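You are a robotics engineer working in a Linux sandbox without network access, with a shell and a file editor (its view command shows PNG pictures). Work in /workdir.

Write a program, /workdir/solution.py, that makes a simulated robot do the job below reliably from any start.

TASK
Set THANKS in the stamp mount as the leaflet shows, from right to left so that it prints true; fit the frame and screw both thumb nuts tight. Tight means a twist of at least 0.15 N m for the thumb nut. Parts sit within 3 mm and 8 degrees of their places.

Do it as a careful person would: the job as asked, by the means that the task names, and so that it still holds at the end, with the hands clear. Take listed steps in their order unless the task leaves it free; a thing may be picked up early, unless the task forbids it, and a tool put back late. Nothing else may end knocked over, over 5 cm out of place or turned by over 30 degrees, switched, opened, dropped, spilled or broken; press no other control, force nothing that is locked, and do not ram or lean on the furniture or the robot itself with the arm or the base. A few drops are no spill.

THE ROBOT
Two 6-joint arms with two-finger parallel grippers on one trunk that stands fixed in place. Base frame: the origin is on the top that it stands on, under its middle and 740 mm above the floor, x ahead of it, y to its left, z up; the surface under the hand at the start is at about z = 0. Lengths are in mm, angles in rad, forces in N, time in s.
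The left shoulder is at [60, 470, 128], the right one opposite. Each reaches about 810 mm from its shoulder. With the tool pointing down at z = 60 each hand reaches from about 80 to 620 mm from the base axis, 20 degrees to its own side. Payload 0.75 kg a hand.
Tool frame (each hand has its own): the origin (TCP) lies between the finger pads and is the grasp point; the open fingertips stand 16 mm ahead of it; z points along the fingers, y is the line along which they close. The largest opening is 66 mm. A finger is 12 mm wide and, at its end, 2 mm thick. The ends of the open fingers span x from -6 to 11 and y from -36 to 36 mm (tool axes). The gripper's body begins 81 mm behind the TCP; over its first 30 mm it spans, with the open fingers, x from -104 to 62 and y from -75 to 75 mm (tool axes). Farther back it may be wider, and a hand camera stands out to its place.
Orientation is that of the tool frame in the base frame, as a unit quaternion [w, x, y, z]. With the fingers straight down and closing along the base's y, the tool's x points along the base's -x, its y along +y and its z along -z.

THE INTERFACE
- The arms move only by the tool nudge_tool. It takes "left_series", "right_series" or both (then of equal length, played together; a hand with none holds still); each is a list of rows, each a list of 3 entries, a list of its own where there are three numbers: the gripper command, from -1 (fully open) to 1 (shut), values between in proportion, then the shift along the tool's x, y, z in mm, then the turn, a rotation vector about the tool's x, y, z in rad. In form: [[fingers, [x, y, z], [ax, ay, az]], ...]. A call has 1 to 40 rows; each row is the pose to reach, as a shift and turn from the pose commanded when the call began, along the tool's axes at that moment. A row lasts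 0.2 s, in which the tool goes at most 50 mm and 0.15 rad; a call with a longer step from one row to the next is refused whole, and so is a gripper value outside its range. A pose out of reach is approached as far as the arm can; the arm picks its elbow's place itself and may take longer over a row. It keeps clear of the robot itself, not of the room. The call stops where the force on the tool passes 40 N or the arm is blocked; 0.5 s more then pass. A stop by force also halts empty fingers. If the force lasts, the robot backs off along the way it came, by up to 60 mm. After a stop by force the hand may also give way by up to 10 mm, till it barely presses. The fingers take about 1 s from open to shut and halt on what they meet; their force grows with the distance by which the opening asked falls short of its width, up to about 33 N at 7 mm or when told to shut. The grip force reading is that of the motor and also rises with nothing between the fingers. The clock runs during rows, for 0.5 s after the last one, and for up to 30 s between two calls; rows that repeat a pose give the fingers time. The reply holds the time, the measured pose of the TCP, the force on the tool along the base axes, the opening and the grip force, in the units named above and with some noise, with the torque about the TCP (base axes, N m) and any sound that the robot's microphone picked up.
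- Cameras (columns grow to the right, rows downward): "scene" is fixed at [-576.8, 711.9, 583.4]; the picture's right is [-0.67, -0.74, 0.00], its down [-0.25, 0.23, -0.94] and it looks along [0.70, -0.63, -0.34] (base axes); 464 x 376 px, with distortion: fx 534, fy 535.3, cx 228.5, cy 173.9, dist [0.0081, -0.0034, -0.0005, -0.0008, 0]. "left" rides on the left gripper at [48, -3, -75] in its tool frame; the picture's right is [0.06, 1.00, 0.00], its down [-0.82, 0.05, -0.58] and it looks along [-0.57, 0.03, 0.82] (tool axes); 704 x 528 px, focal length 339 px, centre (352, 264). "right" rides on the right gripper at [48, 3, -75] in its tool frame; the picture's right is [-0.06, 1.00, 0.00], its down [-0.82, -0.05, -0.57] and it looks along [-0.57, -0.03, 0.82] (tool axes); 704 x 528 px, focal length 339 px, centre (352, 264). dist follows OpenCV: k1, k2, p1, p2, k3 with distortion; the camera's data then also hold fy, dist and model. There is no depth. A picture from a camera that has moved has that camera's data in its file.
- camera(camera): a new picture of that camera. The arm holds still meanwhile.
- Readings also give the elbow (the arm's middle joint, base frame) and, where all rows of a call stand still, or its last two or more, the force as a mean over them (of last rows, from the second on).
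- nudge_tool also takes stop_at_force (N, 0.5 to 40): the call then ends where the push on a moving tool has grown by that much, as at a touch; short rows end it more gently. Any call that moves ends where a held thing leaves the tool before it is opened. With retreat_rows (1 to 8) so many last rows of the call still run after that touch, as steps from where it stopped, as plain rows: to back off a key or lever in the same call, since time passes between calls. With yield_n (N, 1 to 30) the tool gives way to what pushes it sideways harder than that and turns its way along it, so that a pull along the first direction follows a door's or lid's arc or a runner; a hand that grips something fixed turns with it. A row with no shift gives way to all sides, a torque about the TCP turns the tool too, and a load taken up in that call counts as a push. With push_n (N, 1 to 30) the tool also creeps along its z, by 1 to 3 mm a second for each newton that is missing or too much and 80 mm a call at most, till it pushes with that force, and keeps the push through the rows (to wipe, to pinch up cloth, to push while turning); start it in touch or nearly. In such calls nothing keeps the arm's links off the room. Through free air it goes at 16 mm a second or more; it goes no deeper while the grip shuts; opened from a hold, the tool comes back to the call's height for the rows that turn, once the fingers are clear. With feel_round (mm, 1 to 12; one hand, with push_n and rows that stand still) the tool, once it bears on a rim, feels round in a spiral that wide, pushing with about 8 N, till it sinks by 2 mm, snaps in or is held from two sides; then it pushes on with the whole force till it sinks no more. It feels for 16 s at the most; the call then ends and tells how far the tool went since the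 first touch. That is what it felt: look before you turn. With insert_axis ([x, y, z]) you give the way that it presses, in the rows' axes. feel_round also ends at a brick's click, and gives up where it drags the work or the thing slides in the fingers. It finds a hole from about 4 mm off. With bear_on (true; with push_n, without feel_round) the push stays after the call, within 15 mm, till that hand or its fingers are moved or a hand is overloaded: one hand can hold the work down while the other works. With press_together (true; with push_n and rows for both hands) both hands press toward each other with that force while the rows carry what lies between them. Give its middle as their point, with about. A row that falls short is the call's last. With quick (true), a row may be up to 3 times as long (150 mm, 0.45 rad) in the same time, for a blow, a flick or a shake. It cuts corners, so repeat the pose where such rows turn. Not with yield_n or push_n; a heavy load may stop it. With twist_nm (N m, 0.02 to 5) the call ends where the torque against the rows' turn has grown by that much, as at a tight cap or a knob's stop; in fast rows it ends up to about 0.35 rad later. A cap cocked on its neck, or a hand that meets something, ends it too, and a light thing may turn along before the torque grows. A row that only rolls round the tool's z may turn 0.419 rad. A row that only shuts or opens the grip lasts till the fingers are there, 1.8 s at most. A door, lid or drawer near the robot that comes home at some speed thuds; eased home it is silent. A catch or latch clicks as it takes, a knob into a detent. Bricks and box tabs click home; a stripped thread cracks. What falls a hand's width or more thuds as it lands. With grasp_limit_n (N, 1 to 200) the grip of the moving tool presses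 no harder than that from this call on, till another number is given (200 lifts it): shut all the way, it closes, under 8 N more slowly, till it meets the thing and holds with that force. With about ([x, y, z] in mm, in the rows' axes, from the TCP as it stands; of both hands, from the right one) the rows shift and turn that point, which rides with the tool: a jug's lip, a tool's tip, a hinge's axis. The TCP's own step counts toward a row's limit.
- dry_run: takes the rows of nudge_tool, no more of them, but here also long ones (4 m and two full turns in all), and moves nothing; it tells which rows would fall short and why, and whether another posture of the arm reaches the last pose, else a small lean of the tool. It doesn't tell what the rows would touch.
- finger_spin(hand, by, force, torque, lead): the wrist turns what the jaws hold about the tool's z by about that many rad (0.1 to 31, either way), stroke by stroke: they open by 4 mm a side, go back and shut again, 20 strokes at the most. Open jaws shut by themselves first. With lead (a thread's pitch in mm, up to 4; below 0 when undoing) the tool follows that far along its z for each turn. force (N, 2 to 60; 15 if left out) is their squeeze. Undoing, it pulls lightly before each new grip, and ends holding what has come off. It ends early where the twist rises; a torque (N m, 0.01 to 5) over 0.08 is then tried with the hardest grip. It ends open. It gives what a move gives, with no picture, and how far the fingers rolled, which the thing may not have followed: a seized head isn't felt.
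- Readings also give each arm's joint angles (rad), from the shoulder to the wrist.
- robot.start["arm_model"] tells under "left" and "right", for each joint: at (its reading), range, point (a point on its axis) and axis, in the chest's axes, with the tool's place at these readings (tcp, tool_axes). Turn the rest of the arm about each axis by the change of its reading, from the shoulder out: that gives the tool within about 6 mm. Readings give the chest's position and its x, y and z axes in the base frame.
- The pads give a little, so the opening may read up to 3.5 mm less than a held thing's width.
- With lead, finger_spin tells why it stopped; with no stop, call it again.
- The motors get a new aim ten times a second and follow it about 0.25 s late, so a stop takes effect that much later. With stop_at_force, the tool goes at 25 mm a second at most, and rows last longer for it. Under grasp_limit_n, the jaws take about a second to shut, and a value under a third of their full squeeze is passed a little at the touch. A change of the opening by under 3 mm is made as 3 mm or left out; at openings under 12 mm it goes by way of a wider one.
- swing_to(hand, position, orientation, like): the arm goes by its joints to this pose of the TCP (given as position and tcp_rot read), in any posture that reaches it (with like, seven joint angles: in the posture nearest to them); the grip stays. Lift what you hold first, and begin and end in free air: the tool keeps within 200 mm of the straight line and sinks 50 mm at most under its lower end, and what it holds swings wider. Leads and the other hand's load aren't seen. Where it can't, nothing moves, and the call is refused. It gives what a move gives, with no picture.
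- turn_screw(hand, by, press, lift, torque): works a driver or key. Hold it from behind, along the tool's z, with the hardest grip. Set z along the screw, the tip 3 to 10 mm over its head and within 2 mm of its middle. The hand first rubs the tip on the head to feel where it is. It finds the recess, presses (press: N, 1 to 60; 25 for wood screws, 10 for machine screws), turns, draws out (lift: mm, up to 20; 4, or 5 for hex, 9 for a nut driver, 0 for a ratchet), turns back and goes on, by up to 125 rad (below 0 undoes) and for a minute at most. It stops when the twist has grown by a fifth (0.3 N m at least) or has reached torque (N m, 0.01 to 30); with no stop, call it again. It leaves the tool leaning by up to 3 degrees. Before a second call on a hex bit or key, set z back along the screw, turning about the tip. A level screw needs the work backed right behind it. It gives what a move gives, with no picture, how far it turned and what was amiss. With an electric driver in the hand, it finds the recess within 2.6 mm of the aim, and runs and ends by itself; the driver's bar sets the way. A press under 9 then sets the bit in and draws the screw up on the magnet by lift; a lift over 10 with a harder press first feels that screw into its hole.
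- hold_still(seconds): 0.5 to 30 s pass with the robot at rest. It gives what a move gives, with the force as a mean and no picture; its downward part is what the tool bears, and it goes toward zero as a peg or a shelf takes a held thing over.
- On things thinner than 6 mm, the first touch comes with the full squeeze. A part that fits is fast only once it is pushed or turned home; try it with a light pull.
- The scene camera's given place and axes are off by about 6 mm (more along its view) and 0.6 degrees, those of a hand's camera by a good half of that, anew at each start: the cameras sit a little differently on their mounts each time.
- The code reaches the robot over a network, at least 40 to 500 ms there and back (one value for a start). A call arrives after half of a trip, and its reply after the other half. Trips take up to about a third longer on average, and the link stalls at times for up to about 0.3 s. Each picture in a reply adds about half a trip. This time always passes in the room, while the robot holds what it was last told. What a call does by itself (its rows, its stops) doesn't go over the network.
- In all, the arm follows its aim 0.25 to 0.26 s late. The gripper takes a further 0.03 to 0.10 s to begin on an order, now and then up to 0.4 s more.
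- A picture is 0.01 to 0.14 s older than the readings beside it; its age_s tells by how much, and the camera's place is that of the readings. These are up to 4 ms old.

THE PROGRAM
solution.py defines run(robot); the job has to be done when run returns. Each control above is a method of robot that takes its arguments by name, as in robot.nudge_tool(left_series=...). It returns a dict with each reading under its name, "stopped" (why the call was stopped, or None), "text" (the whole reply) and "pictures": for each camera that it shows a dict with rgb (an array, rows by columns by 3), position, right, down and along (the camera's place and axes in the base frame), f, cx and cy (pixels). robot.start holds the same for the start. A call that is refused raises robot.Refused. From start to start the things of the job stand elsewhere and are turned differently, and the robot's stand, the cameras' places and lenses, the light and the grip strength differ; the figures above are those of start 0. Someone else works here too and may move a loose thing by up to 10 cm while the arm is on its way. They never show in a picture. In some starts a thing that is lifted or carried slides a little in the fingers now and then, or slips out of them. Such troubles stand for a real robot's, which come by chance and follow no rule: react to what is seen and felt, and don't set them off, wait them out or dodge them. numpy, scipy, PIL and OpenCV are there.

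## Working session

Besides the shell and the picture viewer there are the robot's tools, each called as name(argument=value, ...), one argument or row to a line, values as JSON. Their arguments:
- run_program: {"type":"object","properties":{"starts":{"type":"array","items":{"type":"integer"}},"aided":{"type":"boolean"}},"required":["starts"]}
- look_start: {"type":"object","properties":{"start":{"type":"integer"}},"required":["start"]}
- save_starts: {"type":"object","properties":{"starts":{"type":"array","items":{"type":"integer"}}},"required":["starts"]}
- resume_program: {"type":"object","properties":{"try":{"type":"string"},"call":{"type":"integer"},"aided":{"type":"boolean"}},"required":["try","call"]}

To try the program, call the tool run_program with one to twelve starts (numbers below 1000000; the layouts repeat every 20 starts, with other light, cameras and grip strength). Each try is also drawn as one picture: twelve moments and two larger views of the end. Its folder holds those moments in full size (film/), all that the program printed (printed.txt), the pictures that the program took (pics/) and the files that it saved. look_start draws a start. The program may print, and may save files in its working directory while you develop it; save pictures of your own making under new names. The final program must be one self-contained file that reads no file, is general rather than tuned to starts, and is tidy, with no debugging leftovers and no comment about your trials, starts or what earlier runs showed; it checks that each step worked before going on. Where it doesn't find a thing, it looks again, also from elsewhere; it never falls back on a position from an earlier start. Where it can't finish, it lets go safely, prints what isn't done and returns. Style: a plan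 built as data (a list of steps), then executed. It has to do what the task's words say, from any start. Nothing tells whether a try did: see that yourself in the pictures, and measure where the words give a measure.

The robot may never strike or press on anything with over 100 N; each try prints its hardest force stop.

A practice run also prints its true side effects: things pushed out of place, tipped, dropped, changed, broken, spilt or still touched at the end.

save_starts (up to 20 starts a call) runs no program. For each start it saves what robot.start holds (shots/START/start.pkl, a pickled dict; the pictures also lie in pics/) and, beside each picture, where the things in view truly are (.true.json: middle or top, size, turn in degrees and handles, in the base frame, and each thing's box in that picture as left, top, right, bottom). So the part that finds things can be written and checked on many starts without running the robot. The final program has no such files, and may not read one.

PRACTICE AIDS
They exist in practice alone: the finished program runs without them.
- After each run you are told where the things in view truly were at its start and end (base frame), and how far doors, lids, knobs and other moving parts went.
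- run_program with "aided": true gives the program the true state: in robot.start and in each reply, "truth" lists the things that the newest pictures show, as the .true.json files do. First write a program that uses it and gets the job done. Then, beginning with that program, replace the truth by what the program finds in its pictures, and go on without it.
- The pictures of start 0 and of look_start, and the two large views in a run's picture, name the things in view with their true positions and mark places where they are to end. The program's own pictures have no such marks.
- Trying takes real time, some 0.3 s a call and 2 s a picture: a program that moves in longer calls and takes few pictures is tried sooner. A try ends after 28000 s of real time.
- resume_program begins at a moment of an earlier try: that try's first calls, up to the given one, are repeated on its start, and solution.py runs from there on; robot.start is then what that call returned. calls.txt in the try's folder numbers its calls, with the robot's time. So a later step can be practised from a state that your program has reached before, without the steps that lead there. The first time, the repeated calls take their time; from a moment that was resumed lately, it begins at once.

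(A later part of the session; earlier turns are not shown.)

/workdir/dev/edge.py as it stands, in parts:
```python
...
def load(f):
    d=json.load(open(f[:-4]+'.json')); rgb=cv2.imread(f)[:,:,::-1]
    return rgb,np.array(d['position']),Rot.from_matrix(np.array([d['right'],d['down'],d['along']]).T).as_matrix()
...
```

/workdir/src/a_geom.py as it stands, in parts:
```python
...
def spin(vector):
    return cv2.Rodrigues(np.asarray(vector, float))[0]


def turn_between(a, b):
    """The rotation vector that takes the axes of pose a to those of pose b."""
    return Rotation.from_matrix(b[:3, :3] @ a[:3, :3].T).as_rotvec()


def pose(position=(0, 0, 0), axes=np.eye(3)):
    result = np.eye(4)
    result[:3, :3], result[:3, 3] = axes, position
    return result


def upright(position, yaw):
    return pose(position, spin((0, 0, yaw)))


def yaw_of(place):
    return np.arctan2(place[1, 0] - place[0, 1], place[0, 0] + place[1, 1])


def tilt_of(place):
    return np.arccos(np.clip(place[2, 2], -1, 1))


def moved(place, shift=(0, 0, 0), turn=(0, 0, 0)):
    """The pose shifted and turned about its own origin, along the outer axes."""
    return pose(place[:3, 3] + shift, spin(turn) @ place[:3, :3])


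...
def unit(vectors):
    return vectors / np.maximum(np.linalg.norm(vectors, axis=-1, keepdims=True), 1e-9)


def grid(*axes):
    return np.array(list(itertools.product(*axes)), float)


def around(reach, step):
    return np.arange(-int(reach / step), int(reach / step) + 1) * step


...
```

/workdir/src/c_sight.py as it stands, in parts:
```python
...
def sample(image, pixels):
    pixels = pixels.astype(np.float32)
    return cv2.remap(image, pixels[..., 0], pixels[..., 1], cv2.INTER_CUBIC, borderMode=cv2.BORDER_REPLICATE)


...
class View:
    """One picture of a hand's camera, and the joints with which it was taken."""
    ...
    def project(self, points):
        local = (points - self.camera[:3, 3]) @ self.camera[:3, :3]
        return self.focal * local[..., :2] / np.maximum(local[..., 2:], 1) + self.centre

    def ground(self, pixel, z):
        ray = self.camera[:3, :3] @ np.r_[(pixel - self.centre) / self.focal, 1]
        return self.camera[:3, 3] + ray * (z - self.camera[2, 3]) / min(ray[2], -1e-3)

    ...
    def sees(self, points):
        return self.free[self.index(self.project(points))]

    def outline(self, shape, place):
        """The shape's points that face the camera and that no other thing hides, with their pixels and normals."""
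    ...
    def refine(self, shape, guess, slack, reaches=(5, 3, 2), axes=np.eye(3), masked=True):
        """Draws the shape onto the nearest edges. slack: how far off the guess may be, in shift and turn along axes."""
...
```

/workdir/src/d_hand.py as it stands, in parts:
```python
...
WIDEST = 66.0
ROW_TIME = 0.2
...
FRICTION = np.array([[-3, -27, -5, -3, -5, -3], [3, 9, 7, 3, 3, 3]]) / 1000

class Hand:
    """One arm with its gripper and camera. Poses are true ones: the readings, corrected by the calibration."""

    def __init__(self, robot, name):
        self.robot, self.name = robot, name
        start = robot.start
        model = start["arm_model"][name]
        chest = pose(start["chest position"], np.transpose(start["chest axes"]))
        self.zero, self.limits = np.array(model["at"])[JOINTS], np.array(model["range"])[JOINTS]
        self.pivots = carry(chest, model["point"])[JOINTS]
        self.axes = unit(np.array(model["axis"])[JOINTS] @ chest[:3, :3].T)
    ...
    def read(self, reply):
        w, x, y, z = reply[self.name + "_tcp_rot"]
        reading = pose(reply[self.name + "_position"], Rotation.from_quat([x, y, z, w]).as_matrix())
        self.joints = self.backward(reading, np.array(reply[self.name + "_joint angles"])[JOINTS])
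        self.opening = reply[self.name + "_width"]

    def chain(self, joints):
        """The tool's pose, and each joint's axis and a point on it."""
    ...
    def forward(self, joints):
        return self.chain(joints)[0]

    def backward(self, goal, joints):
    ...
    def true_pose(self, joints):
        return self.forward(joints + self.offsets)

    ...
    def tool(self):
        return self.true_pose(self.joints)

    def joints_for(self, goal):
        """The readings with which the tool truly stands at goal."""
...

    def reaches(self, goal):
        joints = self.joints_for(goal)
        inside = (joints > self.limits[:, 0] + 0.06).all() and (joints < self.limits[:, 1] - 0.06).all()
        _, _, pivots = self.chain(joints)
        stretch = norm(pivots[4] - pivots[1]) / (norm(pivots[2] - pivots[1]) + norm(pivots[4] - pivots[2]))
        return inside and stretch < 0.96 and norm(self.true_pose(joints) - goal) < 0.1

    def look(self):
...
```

```bash
cd /workdir; python3 - <<'E'
s=open('src/d_hand.py').read()
s=s.replace('''        _, _, pivots = self.chain(joints)
        stretch = norm(pivots[4] - pivots[1]) / (norm(pivots[2] - pivots[1]) + norm(pivots[4] - pivots[2]))
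        return inside and stretch < 0.96 and norm(self.true_pose(joints) - goal) < 0.1
''','''        return inside and joints[2] > elbow and norm(self.true_pose(joints) - goal) < 0.1
''').replace("def reaches(self, goal):","def reaches(self, goal, elbow=0.55):")
s+='''
    def send(self, commands, **options):
        """Plays commanded poses, one a row, with more rows between them where a step would be too long."""
        rows, last = [], self.aim
        for command in commands:
            shift, turn = command[:3, 3] - last[:3, 3], turn_between(last, command)
            parts = int(max(norm(shift) / 47, norm(turn) / 0.142)) + 1
            rows += [moved(last, shift * k / parts, turn * k / parts) for k in range(1, parts + 1)]
            last = command
        for first in range(0, len(rows), 20):
            steps = [inverse(self.aim) @ row for row in rows[first:first + 20]]
            series = [[self.grip, step[:3, 3].tolist(), turn_between(np.eye(4), step).tolist()] for step in steps]
            reply = self.robot.nudge_tool(**{self.name + "_series": series}, **options)
            self.read(reply)
            self.aim = self.aim @ steps[-1]
            if reply["stopped"] or "short by" in reply["text"]:
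                self.aim = self.forward(self.joints)
                return False
        return True

    def path(self, start, goal, speed):
        """Joint targets, one a row, that take the tool straight to goal and ease in and out."""
        begin, end = self.true_pose(start), self.joints_for(goal)
        way = goal[:3, 3] - begin[:3, 3]
        swing = abs((end - start)[5] - (end - start)[0]) + tilt_of(inverse(begin) @ goal)
        need = max(norm(way) / (speed * ROW_TIME), swing / 0.135)
        count = int(need + min(3, 1 + 2 * need))
        pace = np.minimum(np.minimum(np.arange(count) + 1, np.arange(count, 0, -1)), 3)
        for share in np.cumsum(pace) / pace.sum():
            between = start + self.offsets + share * (end - start)
            yield self.backward(pose(begin[:3, 3] + share * way, self.forward(between)[:3, :3]), between) - self.offsets

    def move(self, *goals, speed=200.0, opening=None, touching=False):
        """Goes through the goals, leading each joint by its friction. Tells whether the arm ran to the end."""
        if opening is not None:
            self.grip = 1 - 2 * opening / WIDEST
        target, farthest, rising = self.joints, self.joints.copy(), self.rising.copy()
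        commands = []
        for goal in goals:
            for target in self.path(target, goal, speed):
                turned = (target - farthest) * (2 * rising - 1) < -0.0012
                rising = np.where(turned, 1 - rising, rising)
                farthest = np.where(rising, np.maximum(farthest, target), np.minimum(farthest, target))
                farthest[turned] = target[turned]
                commands.append(self.forward(target + self.lead[rising, range(6)]))
        whole = self.send(commands + commands[-1:])
        if whole and not touching:
            error = np.clip(target - self.joints, -0.012, 0.012) * TRUST
            self.lead[rising, range(6)] += error
            self.lead[1 - rising, range(6)] += error * np.where(rising == self.rising, 1, 0.3)
            middle, half = self.lead.mean(0), np.clip(np.diff(self.lead, axis=0)[0] / 2, 0.001, 1.4 * np.diff(FRICTION, axis=0)[0] / 2)
            self.lead = np.array([middle - half, middle + half])
        self.rising = rising
        return whole

    def settle(self, goal, within=0.7, tries=4, **options):
        """Moves to goal, and corrects until the tool is within that many mm of it."""
        for _ in range(tries):
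            self.move(goal, **options)
            if norm(self.tool[:3, 3] - goal[:3, 3]) < within and norm(turn_between(self.tool, goal)) < within / 60:
                return True
        return False

    def set_jaws(self, opening, **options):
        self.grip = 1 - 2 * opening / WIDEST
        self.send([self.aim], **options)
'''
s=s.replace("\n\nclass Hand:","TRUST = np.array([0.7, 0.8, 0.7, 0.5, 0.5, 0.5])\n\n\nclass Hand:",1).replace("/ 1000\nTRUST","/ 1000\nTRUST")
open('src/d_hand.py','w').write(s)
E
cat > src/e_find.py <<'E'


# ---------------------------------------------------------------- finding the things

def tints(image):
    """How far each pixel leans to red (above 0) or brass (below 0), and how warm its colour is."""
    red, green, blue = image.transpose(2, 0, 1)
    light = image.mean(2) + 8
    return ((red + blue) / 2 - green) / light, (red - blue) / light


def normalised(patches):
    flat = patches.reshape(*patches.shape[:-2], -1)
    return unit(flat - flat.mean(-1, keepdims=True))


def letter_patterns():
    """Each letter at each of LETTER_YAWS, half a mm a pixel, drawn about its centre of area; and those centres."""
    patterns, centres = [], []
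    for outlines in LETTERS.values():
        areas = [cv2.moments(outline.astype(np.float32)) for outline in outlines]
        signs = [1] + [-1] * (len(areas) - 1)
        total = [sum(sign * area[key] for sign, area in zip(signs, areas)) for key in ("m10", "m01", "m00")]
        centres.append(np.array([total[0], total[1], 0]) / total[2])
        for yaw in LETTER_YAWS:
            drawing = np.zeros((196, 196), np.float32)
            turned = [(outline - centres[-1][:2]) @ spin((0, 0, yaw))[:2, :2].T for outline in outlines]
            cv2.fillPoly(drawing, [(outline[:, ::-1] * 8 + 97.5).round().astype(np.int32) for outline in turned], 1)
            patterns.append(cv2.resize(cv2.GaussianBlur(drawing, (0, 0), 5), (49, 49), interpolation=cv2.INTER_AREA))
    return normalised(np.array(patterns)), dict(zip(LETTERS, centres))


LETTER_YAWS = np.arange(72) * 2 * np.pi / 72
PATTERNS, INK_CENTRES = letter_patterns()


def patch(view, image, middle, reach, step):
    """The picture as it lies on a level plane round a point; rows run along x and columns along y."""
    steps = around(reach, step)
    points = middle + grid(steps, steps, [0]).reshape(len(steps), len(steps), 3)
    return sample(image, view.project(points)), view.sees(points)


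def blobs(view, mask, z, smallest, largest):
    """The middles, taken at height z, of the mask's patches whose area in mm² lies in that range."""
    _, _, stats, middles = cv2.connectedComponentsWithStats((mask & view.free).astype(np.uint8))
    for pixels, middle in zip(stats[1:, cv2.CC_STAT_AREA], middles[1:]):
        if pixels >= 25:
            point, a, b = (view.ground(middle + step, z) for step in ((0, 0), (1, 0), (0, 1)))
            if smallest < pixels * norm(np.cross(a - point, b - point)) < largest and norm(point - view.camera[:3, 3]) < 480:
                yield point


class Sighting:
    """A loose thing seen in one picture: for each kind that it may be, how well that fits and how it would lie."""

    def __init__(self, view, point, scores, places):
        self.view, self.point, self.scores, self.places = view, point, scores, places
        self.kind = max(scores, key=scores.get)


def sightings(view):
    lean, warmth = tints(view.image)
    found = []
    for point in blobs(view, lean > 0.22, LETTER_TOP - 0.7, 70, 380):
        wide, seen = patch(view, np.clip(lean, 0, 0.6) * view.image.mean(2) ** 0.5, point, 13.5, 0.5)
        if seen[8:-8, 8:-8].all():
            shifted = np.lib.stride_tricks.sliding_window_view(wide, (49, 49))
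            match = (normalised(shifted).reshape(49, -1) @ PATTERNS.T).reshape(7, 7, len(LETTERS), -1)
            scores, places = {}, {}
            for k, letter in enumerate(LETTERS):
                i, j, turn = np.unravel_index(match[:, :, k].argmax(), (7, 7, len(LETTER_YAWS)))
                scores[letter] = match[i, j, k, turn]
                ink = upright((point[0] + (i - 3) / 2, point[1] + (j - 3) / 2, 0), LETTER_YAWS[turn])
                places[letter] = ink @ pose(-INK_CENTRES[letter])
            found.append(Sighting(view, point, scores, places))
    brass = (lean < -0.13) & (warmth > 0.75)
    for point in blobs(view, cv2.morphologyEx(brass.astype(np.uint8), cv2.MORPH_CLOSE, np.ones((5, 5))) > 0, 6.5, 400, 1100):
        if patch(view, lean, point, 10, 5)[1].all():
            fit = view.refine(SHAPES["nut"], pose((point[0], point[1], 0)), (4, 4, 3, 0.01, 0.01, 0.001))
            found.append(Sighting(view, point, {"nut": fit.share}, {"nut": fit.place}))
    return found
E
cat > dev/lib.py <<'E'
import glob
for _f in sorted(glob.glob('/workdir/src/[a-z]_*.py')): exec(compile(open(_f).read(),_f,'exec'))
import pickle,json
class FakeRobot:
    def __init__(s,start): s.start=start
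E
cat > dev/t_sight.py <<'E'
exec(open('/workdir/dev/lib.py').read())
import time
ok=bad=0
for s in range(20):
    st=pickle.load(open(f'shots/{s}/start.pkl','rb'))
    for h in('left','right'):
        H=Hand(FakeRobot(st),h); v=View(H,st['pictures'][h],H.joints,66); t0=time.time()
        tr=json.load(open(f'shots/{s}/pics/000_{h}.true.json'))['things']; out=[]
        for g in sightings(v):
            c=[t for t in tr if ('block' in t['name'])==(g.kind!='nut') and ('block' in t['name'] or 'nut' in t['name'])]
            c=min(c,key=lambda t:norm(g.point[:2]-t['centre'][:2])) if c else None
            sc=sorted(g.scores.values())[::-1]+[0]
            nm='?' if c is None or norm(g.point[:2]-c['centre'][:2])>40 else c['name'][7].upper() if 'block' in c['name'] else 'nut'
            dy=0 if nm in('?','nut') else (np.degrees(yaw_of(g.places[nm]))-c['yaw']+180)%360-180
            out.append(f"{g.kind}{'' if nm==g.kind else '!='+nm} {sc[0]:.2f}/{sc[1]:.2f} {dy:.0f}"+(f' @{g.point[0]:.0f}' if nm=='?' else ''))
        print(s,h[0],f'{time.time()-t0:.1f}s',' | '.join(out))
E
python3 dev/t_sight.py
```

```text
0 l 0.1s K 0.99/0.84 1 | O 0.98/0.86 -176 | T!=? 0.62/0.61 0 @619 | A!=? 0.80/0.75 0 @624
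0 r 0.1s H 0.97/0.95 0 | U 0.97/0.86 2 | N 0.96/0.92 2 | A!=? 0.79/0.78 0 @601 | K!=? 0.75/0.69 0 @601 | T!=? 0.66/0.64 0 @601 | T!=? 0.65/0.65 0 @601
1 l 0.1s K 0.97/0.81 3 | U 0.96/0.85 7 | O 0.98/0.83 -176 | A 0.97/0.84 6
1 r 0.2s O 0.97/0.85 -166 | U 0.99/0.88 7 | T 0.99/0.81 2 | K!=? 0.65/0.65 0 @566 | K!=? 0.80/0.69 0 @569 | K!=? 0.78/0.74 0 @580 | K!=? 0.67/0.66 0 @582 | A!=? 0.84/0.79 0 @584 | A!=? 0.64/0.64 0 @583
2 l 0.2s K 0.98/0.85 -9 | U 0.97/0.87 -8 | T 0.98/0.81 -9 | S 0.98/0.84 -10 | O 0.99/0.86 174 | T!=? 0.50/0.44 0 @567 | K!=? 0.60/0.58 0 @572 | T!=? 0.60/0.59 0 @576 | A!=? 0.82/0.78 0 @582
2 r 0.1s N 0.97/0.91 178 | K 0.97/0.88 -4 | U 0.98/0.88 2
3 l 0.1s K 0.99/0.84 1 | O 0.99/0.86 -176 | K!=? 0.61/0.54 0 @589 | T!=? 0.50/0.44 0 @593 | T!=? 0.61/0.57 0 @597 | T!=? 0.62/0.59 0 @601 | A!=? 0.79/0.74 0 @606
3 r 0.1s H 0.98/0.95 0 | N 0.97/0.92 -2 | K 0.96/0.84 1 | A 0.96/0.85 -1 | nut 0.87/0.00 0
4 l 0.1s S!=? 0.88/0.87 0 @586 | S!=? 0.84/0.81 0 @633 | nut!=? 0.35/0.00 0 @598 | nut!=? 0.43/0.00 0 @631
4 r 0.1s K 0.99/0.85 0 | nut 0.91/0.00 0
5 l 0.1s A 0.99/0.84 -0 | T 0.97/0.84 2 | O 0.98/0.86 174
5 r 0.1s O 0.97/0.86 179 | U 0.98/0.88 2 | T 0.99/0.81 2 | N 0.98/0.93 -179
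6 l 0.1s O 0.98/0.86 -176 | T!=? 0.60/0.60 0 @620 | T!=? 0.63/0.62 0 @621 | A!=? 0.79/0.75 0 @623
6 r 0.1s N 0.98/0.92 -2 | S 0.96/0.86 -2 | U 0.97/0.89 -3 | H 0.96/0.94 -3
7 l 0.2s A 0.99/0.79 1 | K 0.98/0.86 2 | T 0.98/0.82 0 | O 0.97/0.87 179 | K!=? 0.75/0.65 0 @656 | T!=? 0.47/0.43 0 @658 | K!=? 0.65/0.61 0 @663 | T!=? 0.60/0.60 0 @667 | A!=? 0.81/0.80 0 @670 | nut 0.95/0.00 0
7 r 0.1s U 0.98/0.89 -3 | T!=? 0.65/0.62 0 @568 | nut 0.95/0.00 0
8 l 0.1s S!=? 0.90/0.87 0 @514 | S!=? 0.87/0.85 0 @546 | nut!=? 0.34/0.00 0 @372 | nut!=? 0.33/0.00 0 @404 | nut!=? 0.41/0.00 0 @545
8 r 0.0s nut 0.87/0.00 0
9 l 0.2s K 0.98/0.84 -5 | A 0.97/0.85 -4 | O 0.98/0.87 174 | K!=? 0.58/0.57 0 @637 | T!=? 0.56/0.55 0 @642 | A!=? 0.79/0.76 0 @648 | nut 1.00/0.00 0
9 r 0.1s H 0.97/0.95 -1 | K 0.97/0.83 0 | N 0.97/0.92 -2 | U 0.96/0.89 -3 | T 0.96/0.83 0 | nut 0.59/0.00 0
10 l 0.1s A!=? 0.61/0.59 0 @346 | N!=? 0.65/0.65 0 @574 | S!=? 0.89/0.87 0 @571 | nut 0.58/0.00 0 | nut!=? 0.40/0.00 0 @586 | nut!=? 0.32/0.00 0 @602
10 r 0.1s N 0.97/0.92 -3 | H 0.95/0.94 -3
11 l 0.1s O 0.98/0.87 4 | K!=? 0.77/0.68 0 @633 | T!=? 0.50/0.48 0 @635 | K!=? 0.63/0.61 0 @638 | T!=? 0.64/0.64 0 @640 | A!=? 0.82/0.79 0 @643
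11 r 0.1s N!=? 0.93/0.87 0 @396 | U 0.95/0.90 7 | T 0.98/0.83 4 | H 0.97/0.94 -176
12 l 0.1s T 0.99/0.80 2 | H 0.98/0.94 -179 | O 0.99/0.85 174 | A 0.97/0.83 -1 | nut 0.92/0.00 0
12 r 0.1s N 0.98/0.93 177 | T 0.97/0.82 2 | K 0.96/0.85 -1 | O 0.97/0.86 -176 | U 0.98/0.88 2 | S 0.95/0.85 -1 | nut 1.00/0.00 0
13 l 0.1s H 0.97/0.94 -5 | T 0.98/0.81 -3 | O 0.98/0.85 4 | A!=? 0.82/0.78 0 @599
13 r 0.1s O 0.96/0.86 -166 | T!=? 0.64/0.59 0 @552 | nut 1.00/0.00 0
14 l 0.1s T 0.98/0.79 -1 | S 0.93/0.85 3 | A 0.95/0.86 -2 | O 0.97/0.86 -176 | A!=? 0.80/0.75 0 @611
14 r 0.1s K 0.98/0.85 -6 | S!=U 0.93/0.83 -18 | K!=? 0.70/0.64 0 @585 | T!=? 0.65/0.62 0 @587 | T!=? 0.64/0.63 0 @588 | nut 0.99/0.00 0
15 l 0.1s U 0.97/0.87 -3 | T 0.99/0.80 0 | O 0.99/0.86 174 | nut!=? 0.33/0.00 0 @423
15 r 0.1s H 0.98/0.93 -2 | T 0.97/0.81 0 | O 0.98/0.86 -176 | U 0.97/0.87 -3 | K 0.95/0.85 -4 | nut 0.89/0.00 0
16 l 0.1s A 0.99/0.83 0 | K 0.98/0.85 -2 | O 0.96/0.86 -176 | T!=? 0.61/0.60 0 @609 | A!=? 0.79/0.73 0 @614 | nut 0.81/0.00 0
16 r 0.1s H 0.96/0.92 177 | T 0.97/0.83 -5
17 l 0.1s S!=? 0.57/0.54 0 @591 | S!=? 0.86/0.82 0 @605 | nut!=? 0.29/0.00 0 @425 | nut!=? 0.34/0.00 0 @459 | nut!=? 0.43/0.00 0 @607
17 r 0.1s K 0.98/0.84 -2 | A 0.96/0.85 -3 | U!=? 0.97/0.88 0 @436 | H 0.96/0.95 -3
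18 l 0.2s U 0.97/0.87 -3 | S 0.93/0.85 177 | O 0.98/0.87 179 | A 0.97/0.85 -1 | T!=? 0.50/0.49 0 @611 | T!=? 0.60/0.59 0 @615 | T!=? 0.64/0.63 0 @618 | A!=? 0.81/0.76 0 @622 | nut 0.92/0.00 0
18 r 0.1s H 0.95/0.94 -6 | T 0.95/0.84 -7 | U 0.96/0.89 -3 | S 0.91/0.85 177 | nut 0.56/0.00 0
19 l 0.1s A 0.99/0.83 -3 | K 0.99/0.85 -5 | O 0.98/0.86 174
19 r 0.1s H 0.94/0.94 0 | T 0.96/0.85 0 | nut 0.93/0.00 0
```

```bash
cd /workdir; cat > dev/t_col.py <<'E'
exec(open('/workdir/dev/lib.py').read())
ims=[]
for s in range(20):
    st=pickle.load(open(f'shots/{s}/start.pkl','rb'))
    for h in('left','right'):
        H=Hand(FakeRobot(st),h); v=View(H,st['pictures'][h],H.joints,66); lean,warm=tints(v.image)
        m=v.free.copy(); m[250:]=0; g=m&(warm<.33); w=m&(warm>.4)&(abs(lean)<.13)
        print(s,h[0],'table',np.median(v.image[g],0).round(),np.percentile(lean[g],[5,50,95]).round(2),np.percentile(warm[g],[5,50,95]).round(2),'wood',w.sum(),(np.percentile(lean[w],[5,50,95]).round(2),np.percentile(warm[w],[5,50,95]).round(2)) if w.sum()>500 else '')
        if h=='right' and s%2==1:
            im=v.image.copy(); im[~v.free]*=[1,.5,2]; im[v.free&(warm>.38)&(abs(lean)<.13)]=(0,200,0); im[v.free&(lean>.22)]=(255,0,0); im[v.free&(lean<-.13)&(warm>.75)]=(255,255,0); ims.append(cv2.resize(np.clip(im,0,255).astype(np.uint8)[:,:,::-1],None,fx=.68,fy=.68))
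ims+=[ims[0]*0]*2
cv2.imwrite('dev/m1.png',np.vstack([np.hstack(ims[i:i+4]) for i in range(0,12,4)]))
E
python3 dev/t_col.py | sed 's/array//g'
```

```text
0 l table [118. 114. 104.] [-0.04 -0.03 -0.02] [0.09 0.11 0.14] wood 39761 (([-0.04, -0.02, -0.01]), ([0.5 , 0.59, 0.73]))
0 r table [120. 116. 109.] [-0.02 -0.01 -0.  ] [0.07 0.09 0.11] wood 31450 (([-0.03, -0.01,  0.01]), ([0.49, 0.59, 0.71]))
1 l table [124. 134. 138.] [-0.03 -0.02 -0.02] [-0.11 -0.1  -0.02] wood 12709 (([-0.09, -0.04, -0.02]), ([0.41, 0.45, 0.56]))
1 r table [121. 128. 130.] [-0.02 -0.02 -0.01] [-0.08 -0.07  0.14] wood 15875 (([-0.05, -0.03, -0.01]), ([0.4 , 0.46, 0.58]))
2 l table [114. 113. 107.] [-0.03 -0.02 -0.01] [0.05 0.06 0.1 ] wood 34919 (([-0.04, -0.02,  0.01]), ([0.47, 0.56, 0.69]))
2 r table [134. 137. 135.] [-0.02 -0.02 -0.01] [-0.02 -0.01  0.02] wood 39341 (([-0.04, -0.03, -0.01]), ([0.41, 0.48, 0.59]))
3 l table [98. 95. 88.] [-0.03 -0.02 -0.01] [0.07 0.1  0.13] wood 44893 (([-0.03, -0.01,  0.  ]), ([0.45, 0.56, 0.68]))
3 r table [111. 107. 100.] [-0.03 -0.02 -0.01] [0.08 0.1  0.17] wood 30364 (([-0.04, -0.02,  0.  ]), ([0.49, 0.61, 0.75]))
4 l table [123. 115. 106.] [-0.02 -0.    0.02] [0.09 0.12 0.24] wood 12030 (([-0.06, -0.02,  0.1 ]), ([0.45, 0.63, 0.88]))
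4 r table [148. 147. 144.] [-0.02 -0.01  0.  ] [0.01 0.03 0.11] wood 22545 (([-0.05, -0.02, -0.  ]), ([0.47, 0.56, 0.7 ]))
5 l table [101. 104. 104.] [-0.02 -0.01 -0.  ] [-0.04 -0.02  0.05] wood 30497 (([-0.06, -0.02, -0.  ]), ([0.41, 0.48, 0.61]))
5 r table [121. 129. 130.] [-0.03 -0.02 -0.02] [-0.09 -0.07  0.04] wood 13395 (([-0.08, -0.04, -0.  ]), ([0.4 , 0.46, 0.6 ]))
6 l table [120. 116. 109.] [-0.02 -0.01 -0.  ] [0.08 0.09 0.11] wood 41241 (([-0.02, -0.01,  0.01]), ([0.47, 0.56, 0.7 ]))
6 r table [106. 108. 108.] [-0.02 -0.01 -0.  ] [-0.03 -0.02  0.02] wood 23386 (([-0.06, -0.03, -0.01]), ([0.42, 0.5 , 0.63]))
7 l table [110. 115. 118.] [-0.03 -0.01 -0.  ] [-0.08 -0.06 -0.02] wood 28788 (([-0.04, -0.03, -0.01]), ([0.41, 0.46, 0.58]))
7 r table [155. 155. 153.] [-0.01 -0.    0.  ] [0.   0.01 0.04] wood 30600 (([-0.03, -0.01,  0.  ]), ([0.45, 0.53, 0.66]))
8 l table [142. 145. 147.] [-0.04 -0.01  0.01] [-0.06 -0.04  0.18] wood 12300 (([-0.07, -0.05,  0.1 ]), ([0.41, 0.53, 1.3 ]))
8 r table [165. 164. 166.] [-0.    0.01  0.02] [-0.02 -0.    0.08] wood 2778 (([-0.08, -0.02,  0.02]), ([0.43, 0.57, 0.74]))
9 l table [110. 115. 114.] [-0.03 -0.02 -0.01] [-0.05 -0.03  0.01] wood 32093 (([-0.05, -0.03, -0.01]), ([0.41, 0.47, 0.62]))
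9 r table [112. 117. 120.] [-0.01 -0.01  0.  ] [-0.08 -0.06 -0.  ] wood 27022 (([-0.04, -0.03, -0.01]), ([0.41, 0.47, 0.58]))
10 l table [113. 105.  94.] [-0.03 -0.02 -0.01] [0.13 0.15 0.26] wood 12590 (([-0.06, -0.04,  0.09]), ([0.45, 0.65, 0.89]))
10 r table [119. 112. 102.] [-0.03 -0.01  0.  ] [0.12 0.15 0.22] wood 26601 (([-0.04, -0.01,  0.02]), ([0.52, 0.68, 0.79]))
11 l table [140. 137. 130.] [-0.02 -0.01 -0.01] [0.05 0.06 0.09] wood 46962 (([-0.03, -0.02,  0.  ]), ([0.44, 0.53, 0.65]))
11 r table [137. 137. 131.] [-0.03 -0.02 -0.01] [0.03 0.05 0.12] wood 28008 (([-0.06, -0.03, -0.01]), ([0.47, 0.56, 0.69]))
12 l table [101. 106. 104.] [-0.03 -0.02 -0.02] [-0.06 -0.04  0.01] wood 34609 (([-0.08, -0.04, -0.02]), ([0.41, 0.46, 0.6 ]))
12 r table [112. 119. 120.] [-0.03 -0.02 -0.01] [-0.09 -0.07  0.02] wood 19959 (([-0.06, -0.04, -0.01]), ([0.4 , 0.45, 0.56]))
13 l table [110. 115. 112.] [-0.04 -0.03 -0.02] [-0.03 -0.02  0.02] wood 33684 (([-0.06, -0.04, -0.02]), ([0.41, 0.47, 0.59]))
13 r table [104. 109. 109.] [-0.03 -0.02 -0.02] [-0.06 -0.05 -0.01] wood 32115 (([-0.05, -0.04, -0.02]), ([0.41, 0.46, 0.58]))
14 l table [ 93.  98. 108.] [-0.01  0.02  0.02] [-0.17 -0.15  0.3 ] wood 9095 (([-0.03, -0.01,  0.01]), ([0.4 , 0.43, 0.49]))
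14 r table [119. 125. 135.] [-0.    0.01  0.02] [-0.13 -0.11 -0.01] wood 16808 (([-0.05, -0.01, -0.  ]), ([0.41, 0.45, 0.57]))
15 l table [118. 124. 126.] [-0.03 -0.02 -0.01] [-0.08 -0.07  0.01] wood 12765 (([-0.08, -0.03, -0.01]), ([0.4 , 0.44, 0.58]))
15 r table [109. 116. 116.] [-0.04 -0.03 -0.02] [-0.08 -0.07  0.03] wood 16303 (([-0.06, -0.05, -0.03]), ([0.4 , 0.44, 0.53]))
16 l table [123. 120. 116.] [-0.01 -0.    0.  ] [0.03 0.05 0.08] wood 40906 (([-0.02, -0.01,  0.01]), ([0.45, 0.54, 0.68]))
16 r table [114. 118. 119.] [-0.02 -0.01 -0.  ] [-0.06 -0.04 -0.  ] wood 30102 (([-0.04, -0.03, -0.01]), ([0.41, 0.46, 0.56]))
17 l table [101. 107. 107.] [-0.04 -0.02 -0.01] [-0.09 -0.06  0.07] wood 10361 (([-0.09, -0.07,  0.08]), ([0.41, 0.52, 1.28]))
17 r table [132. 140. 141.] [-0.03 -0.02 -0.01] [-0.07 -0.06  0.03] wood 21274 (([-0.08, -0.04, -0.03]), ([0.42, 0.5 , 0.6 ]))
18 l table [150. 148. 143.] [-0.02 -0.01 -0.  ] [0.03 0.04 0.06] wood 37733 (([-0.04, -0.02,  0.  ]), ([0.43, 0.51, 0.64]))
18 r table [144. 148. 148.] [-0.02 -0.02 -0.  ] [-0.04 -0.02  0.07] wood 21796 (([-0.05, -0.03, -0.01]), ([0.41, 0.48, 0.59]))
19 l table [128. 122. 114.] [-0.02 -0.01 -0.  ] [0.1  0.11 0.13] wood 42484 (([-0.02, -0.01,  0.01]), ([0.49, 0.59, 0.72]))
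19 r table [110. 106.  98.] [-0.03 -0.02 -0.  ] [0.08 0.11 0.18] wood 26313 (([-0.04, -0.02,  0.01]), ([0.5 , 0.62, 0.76]))
```

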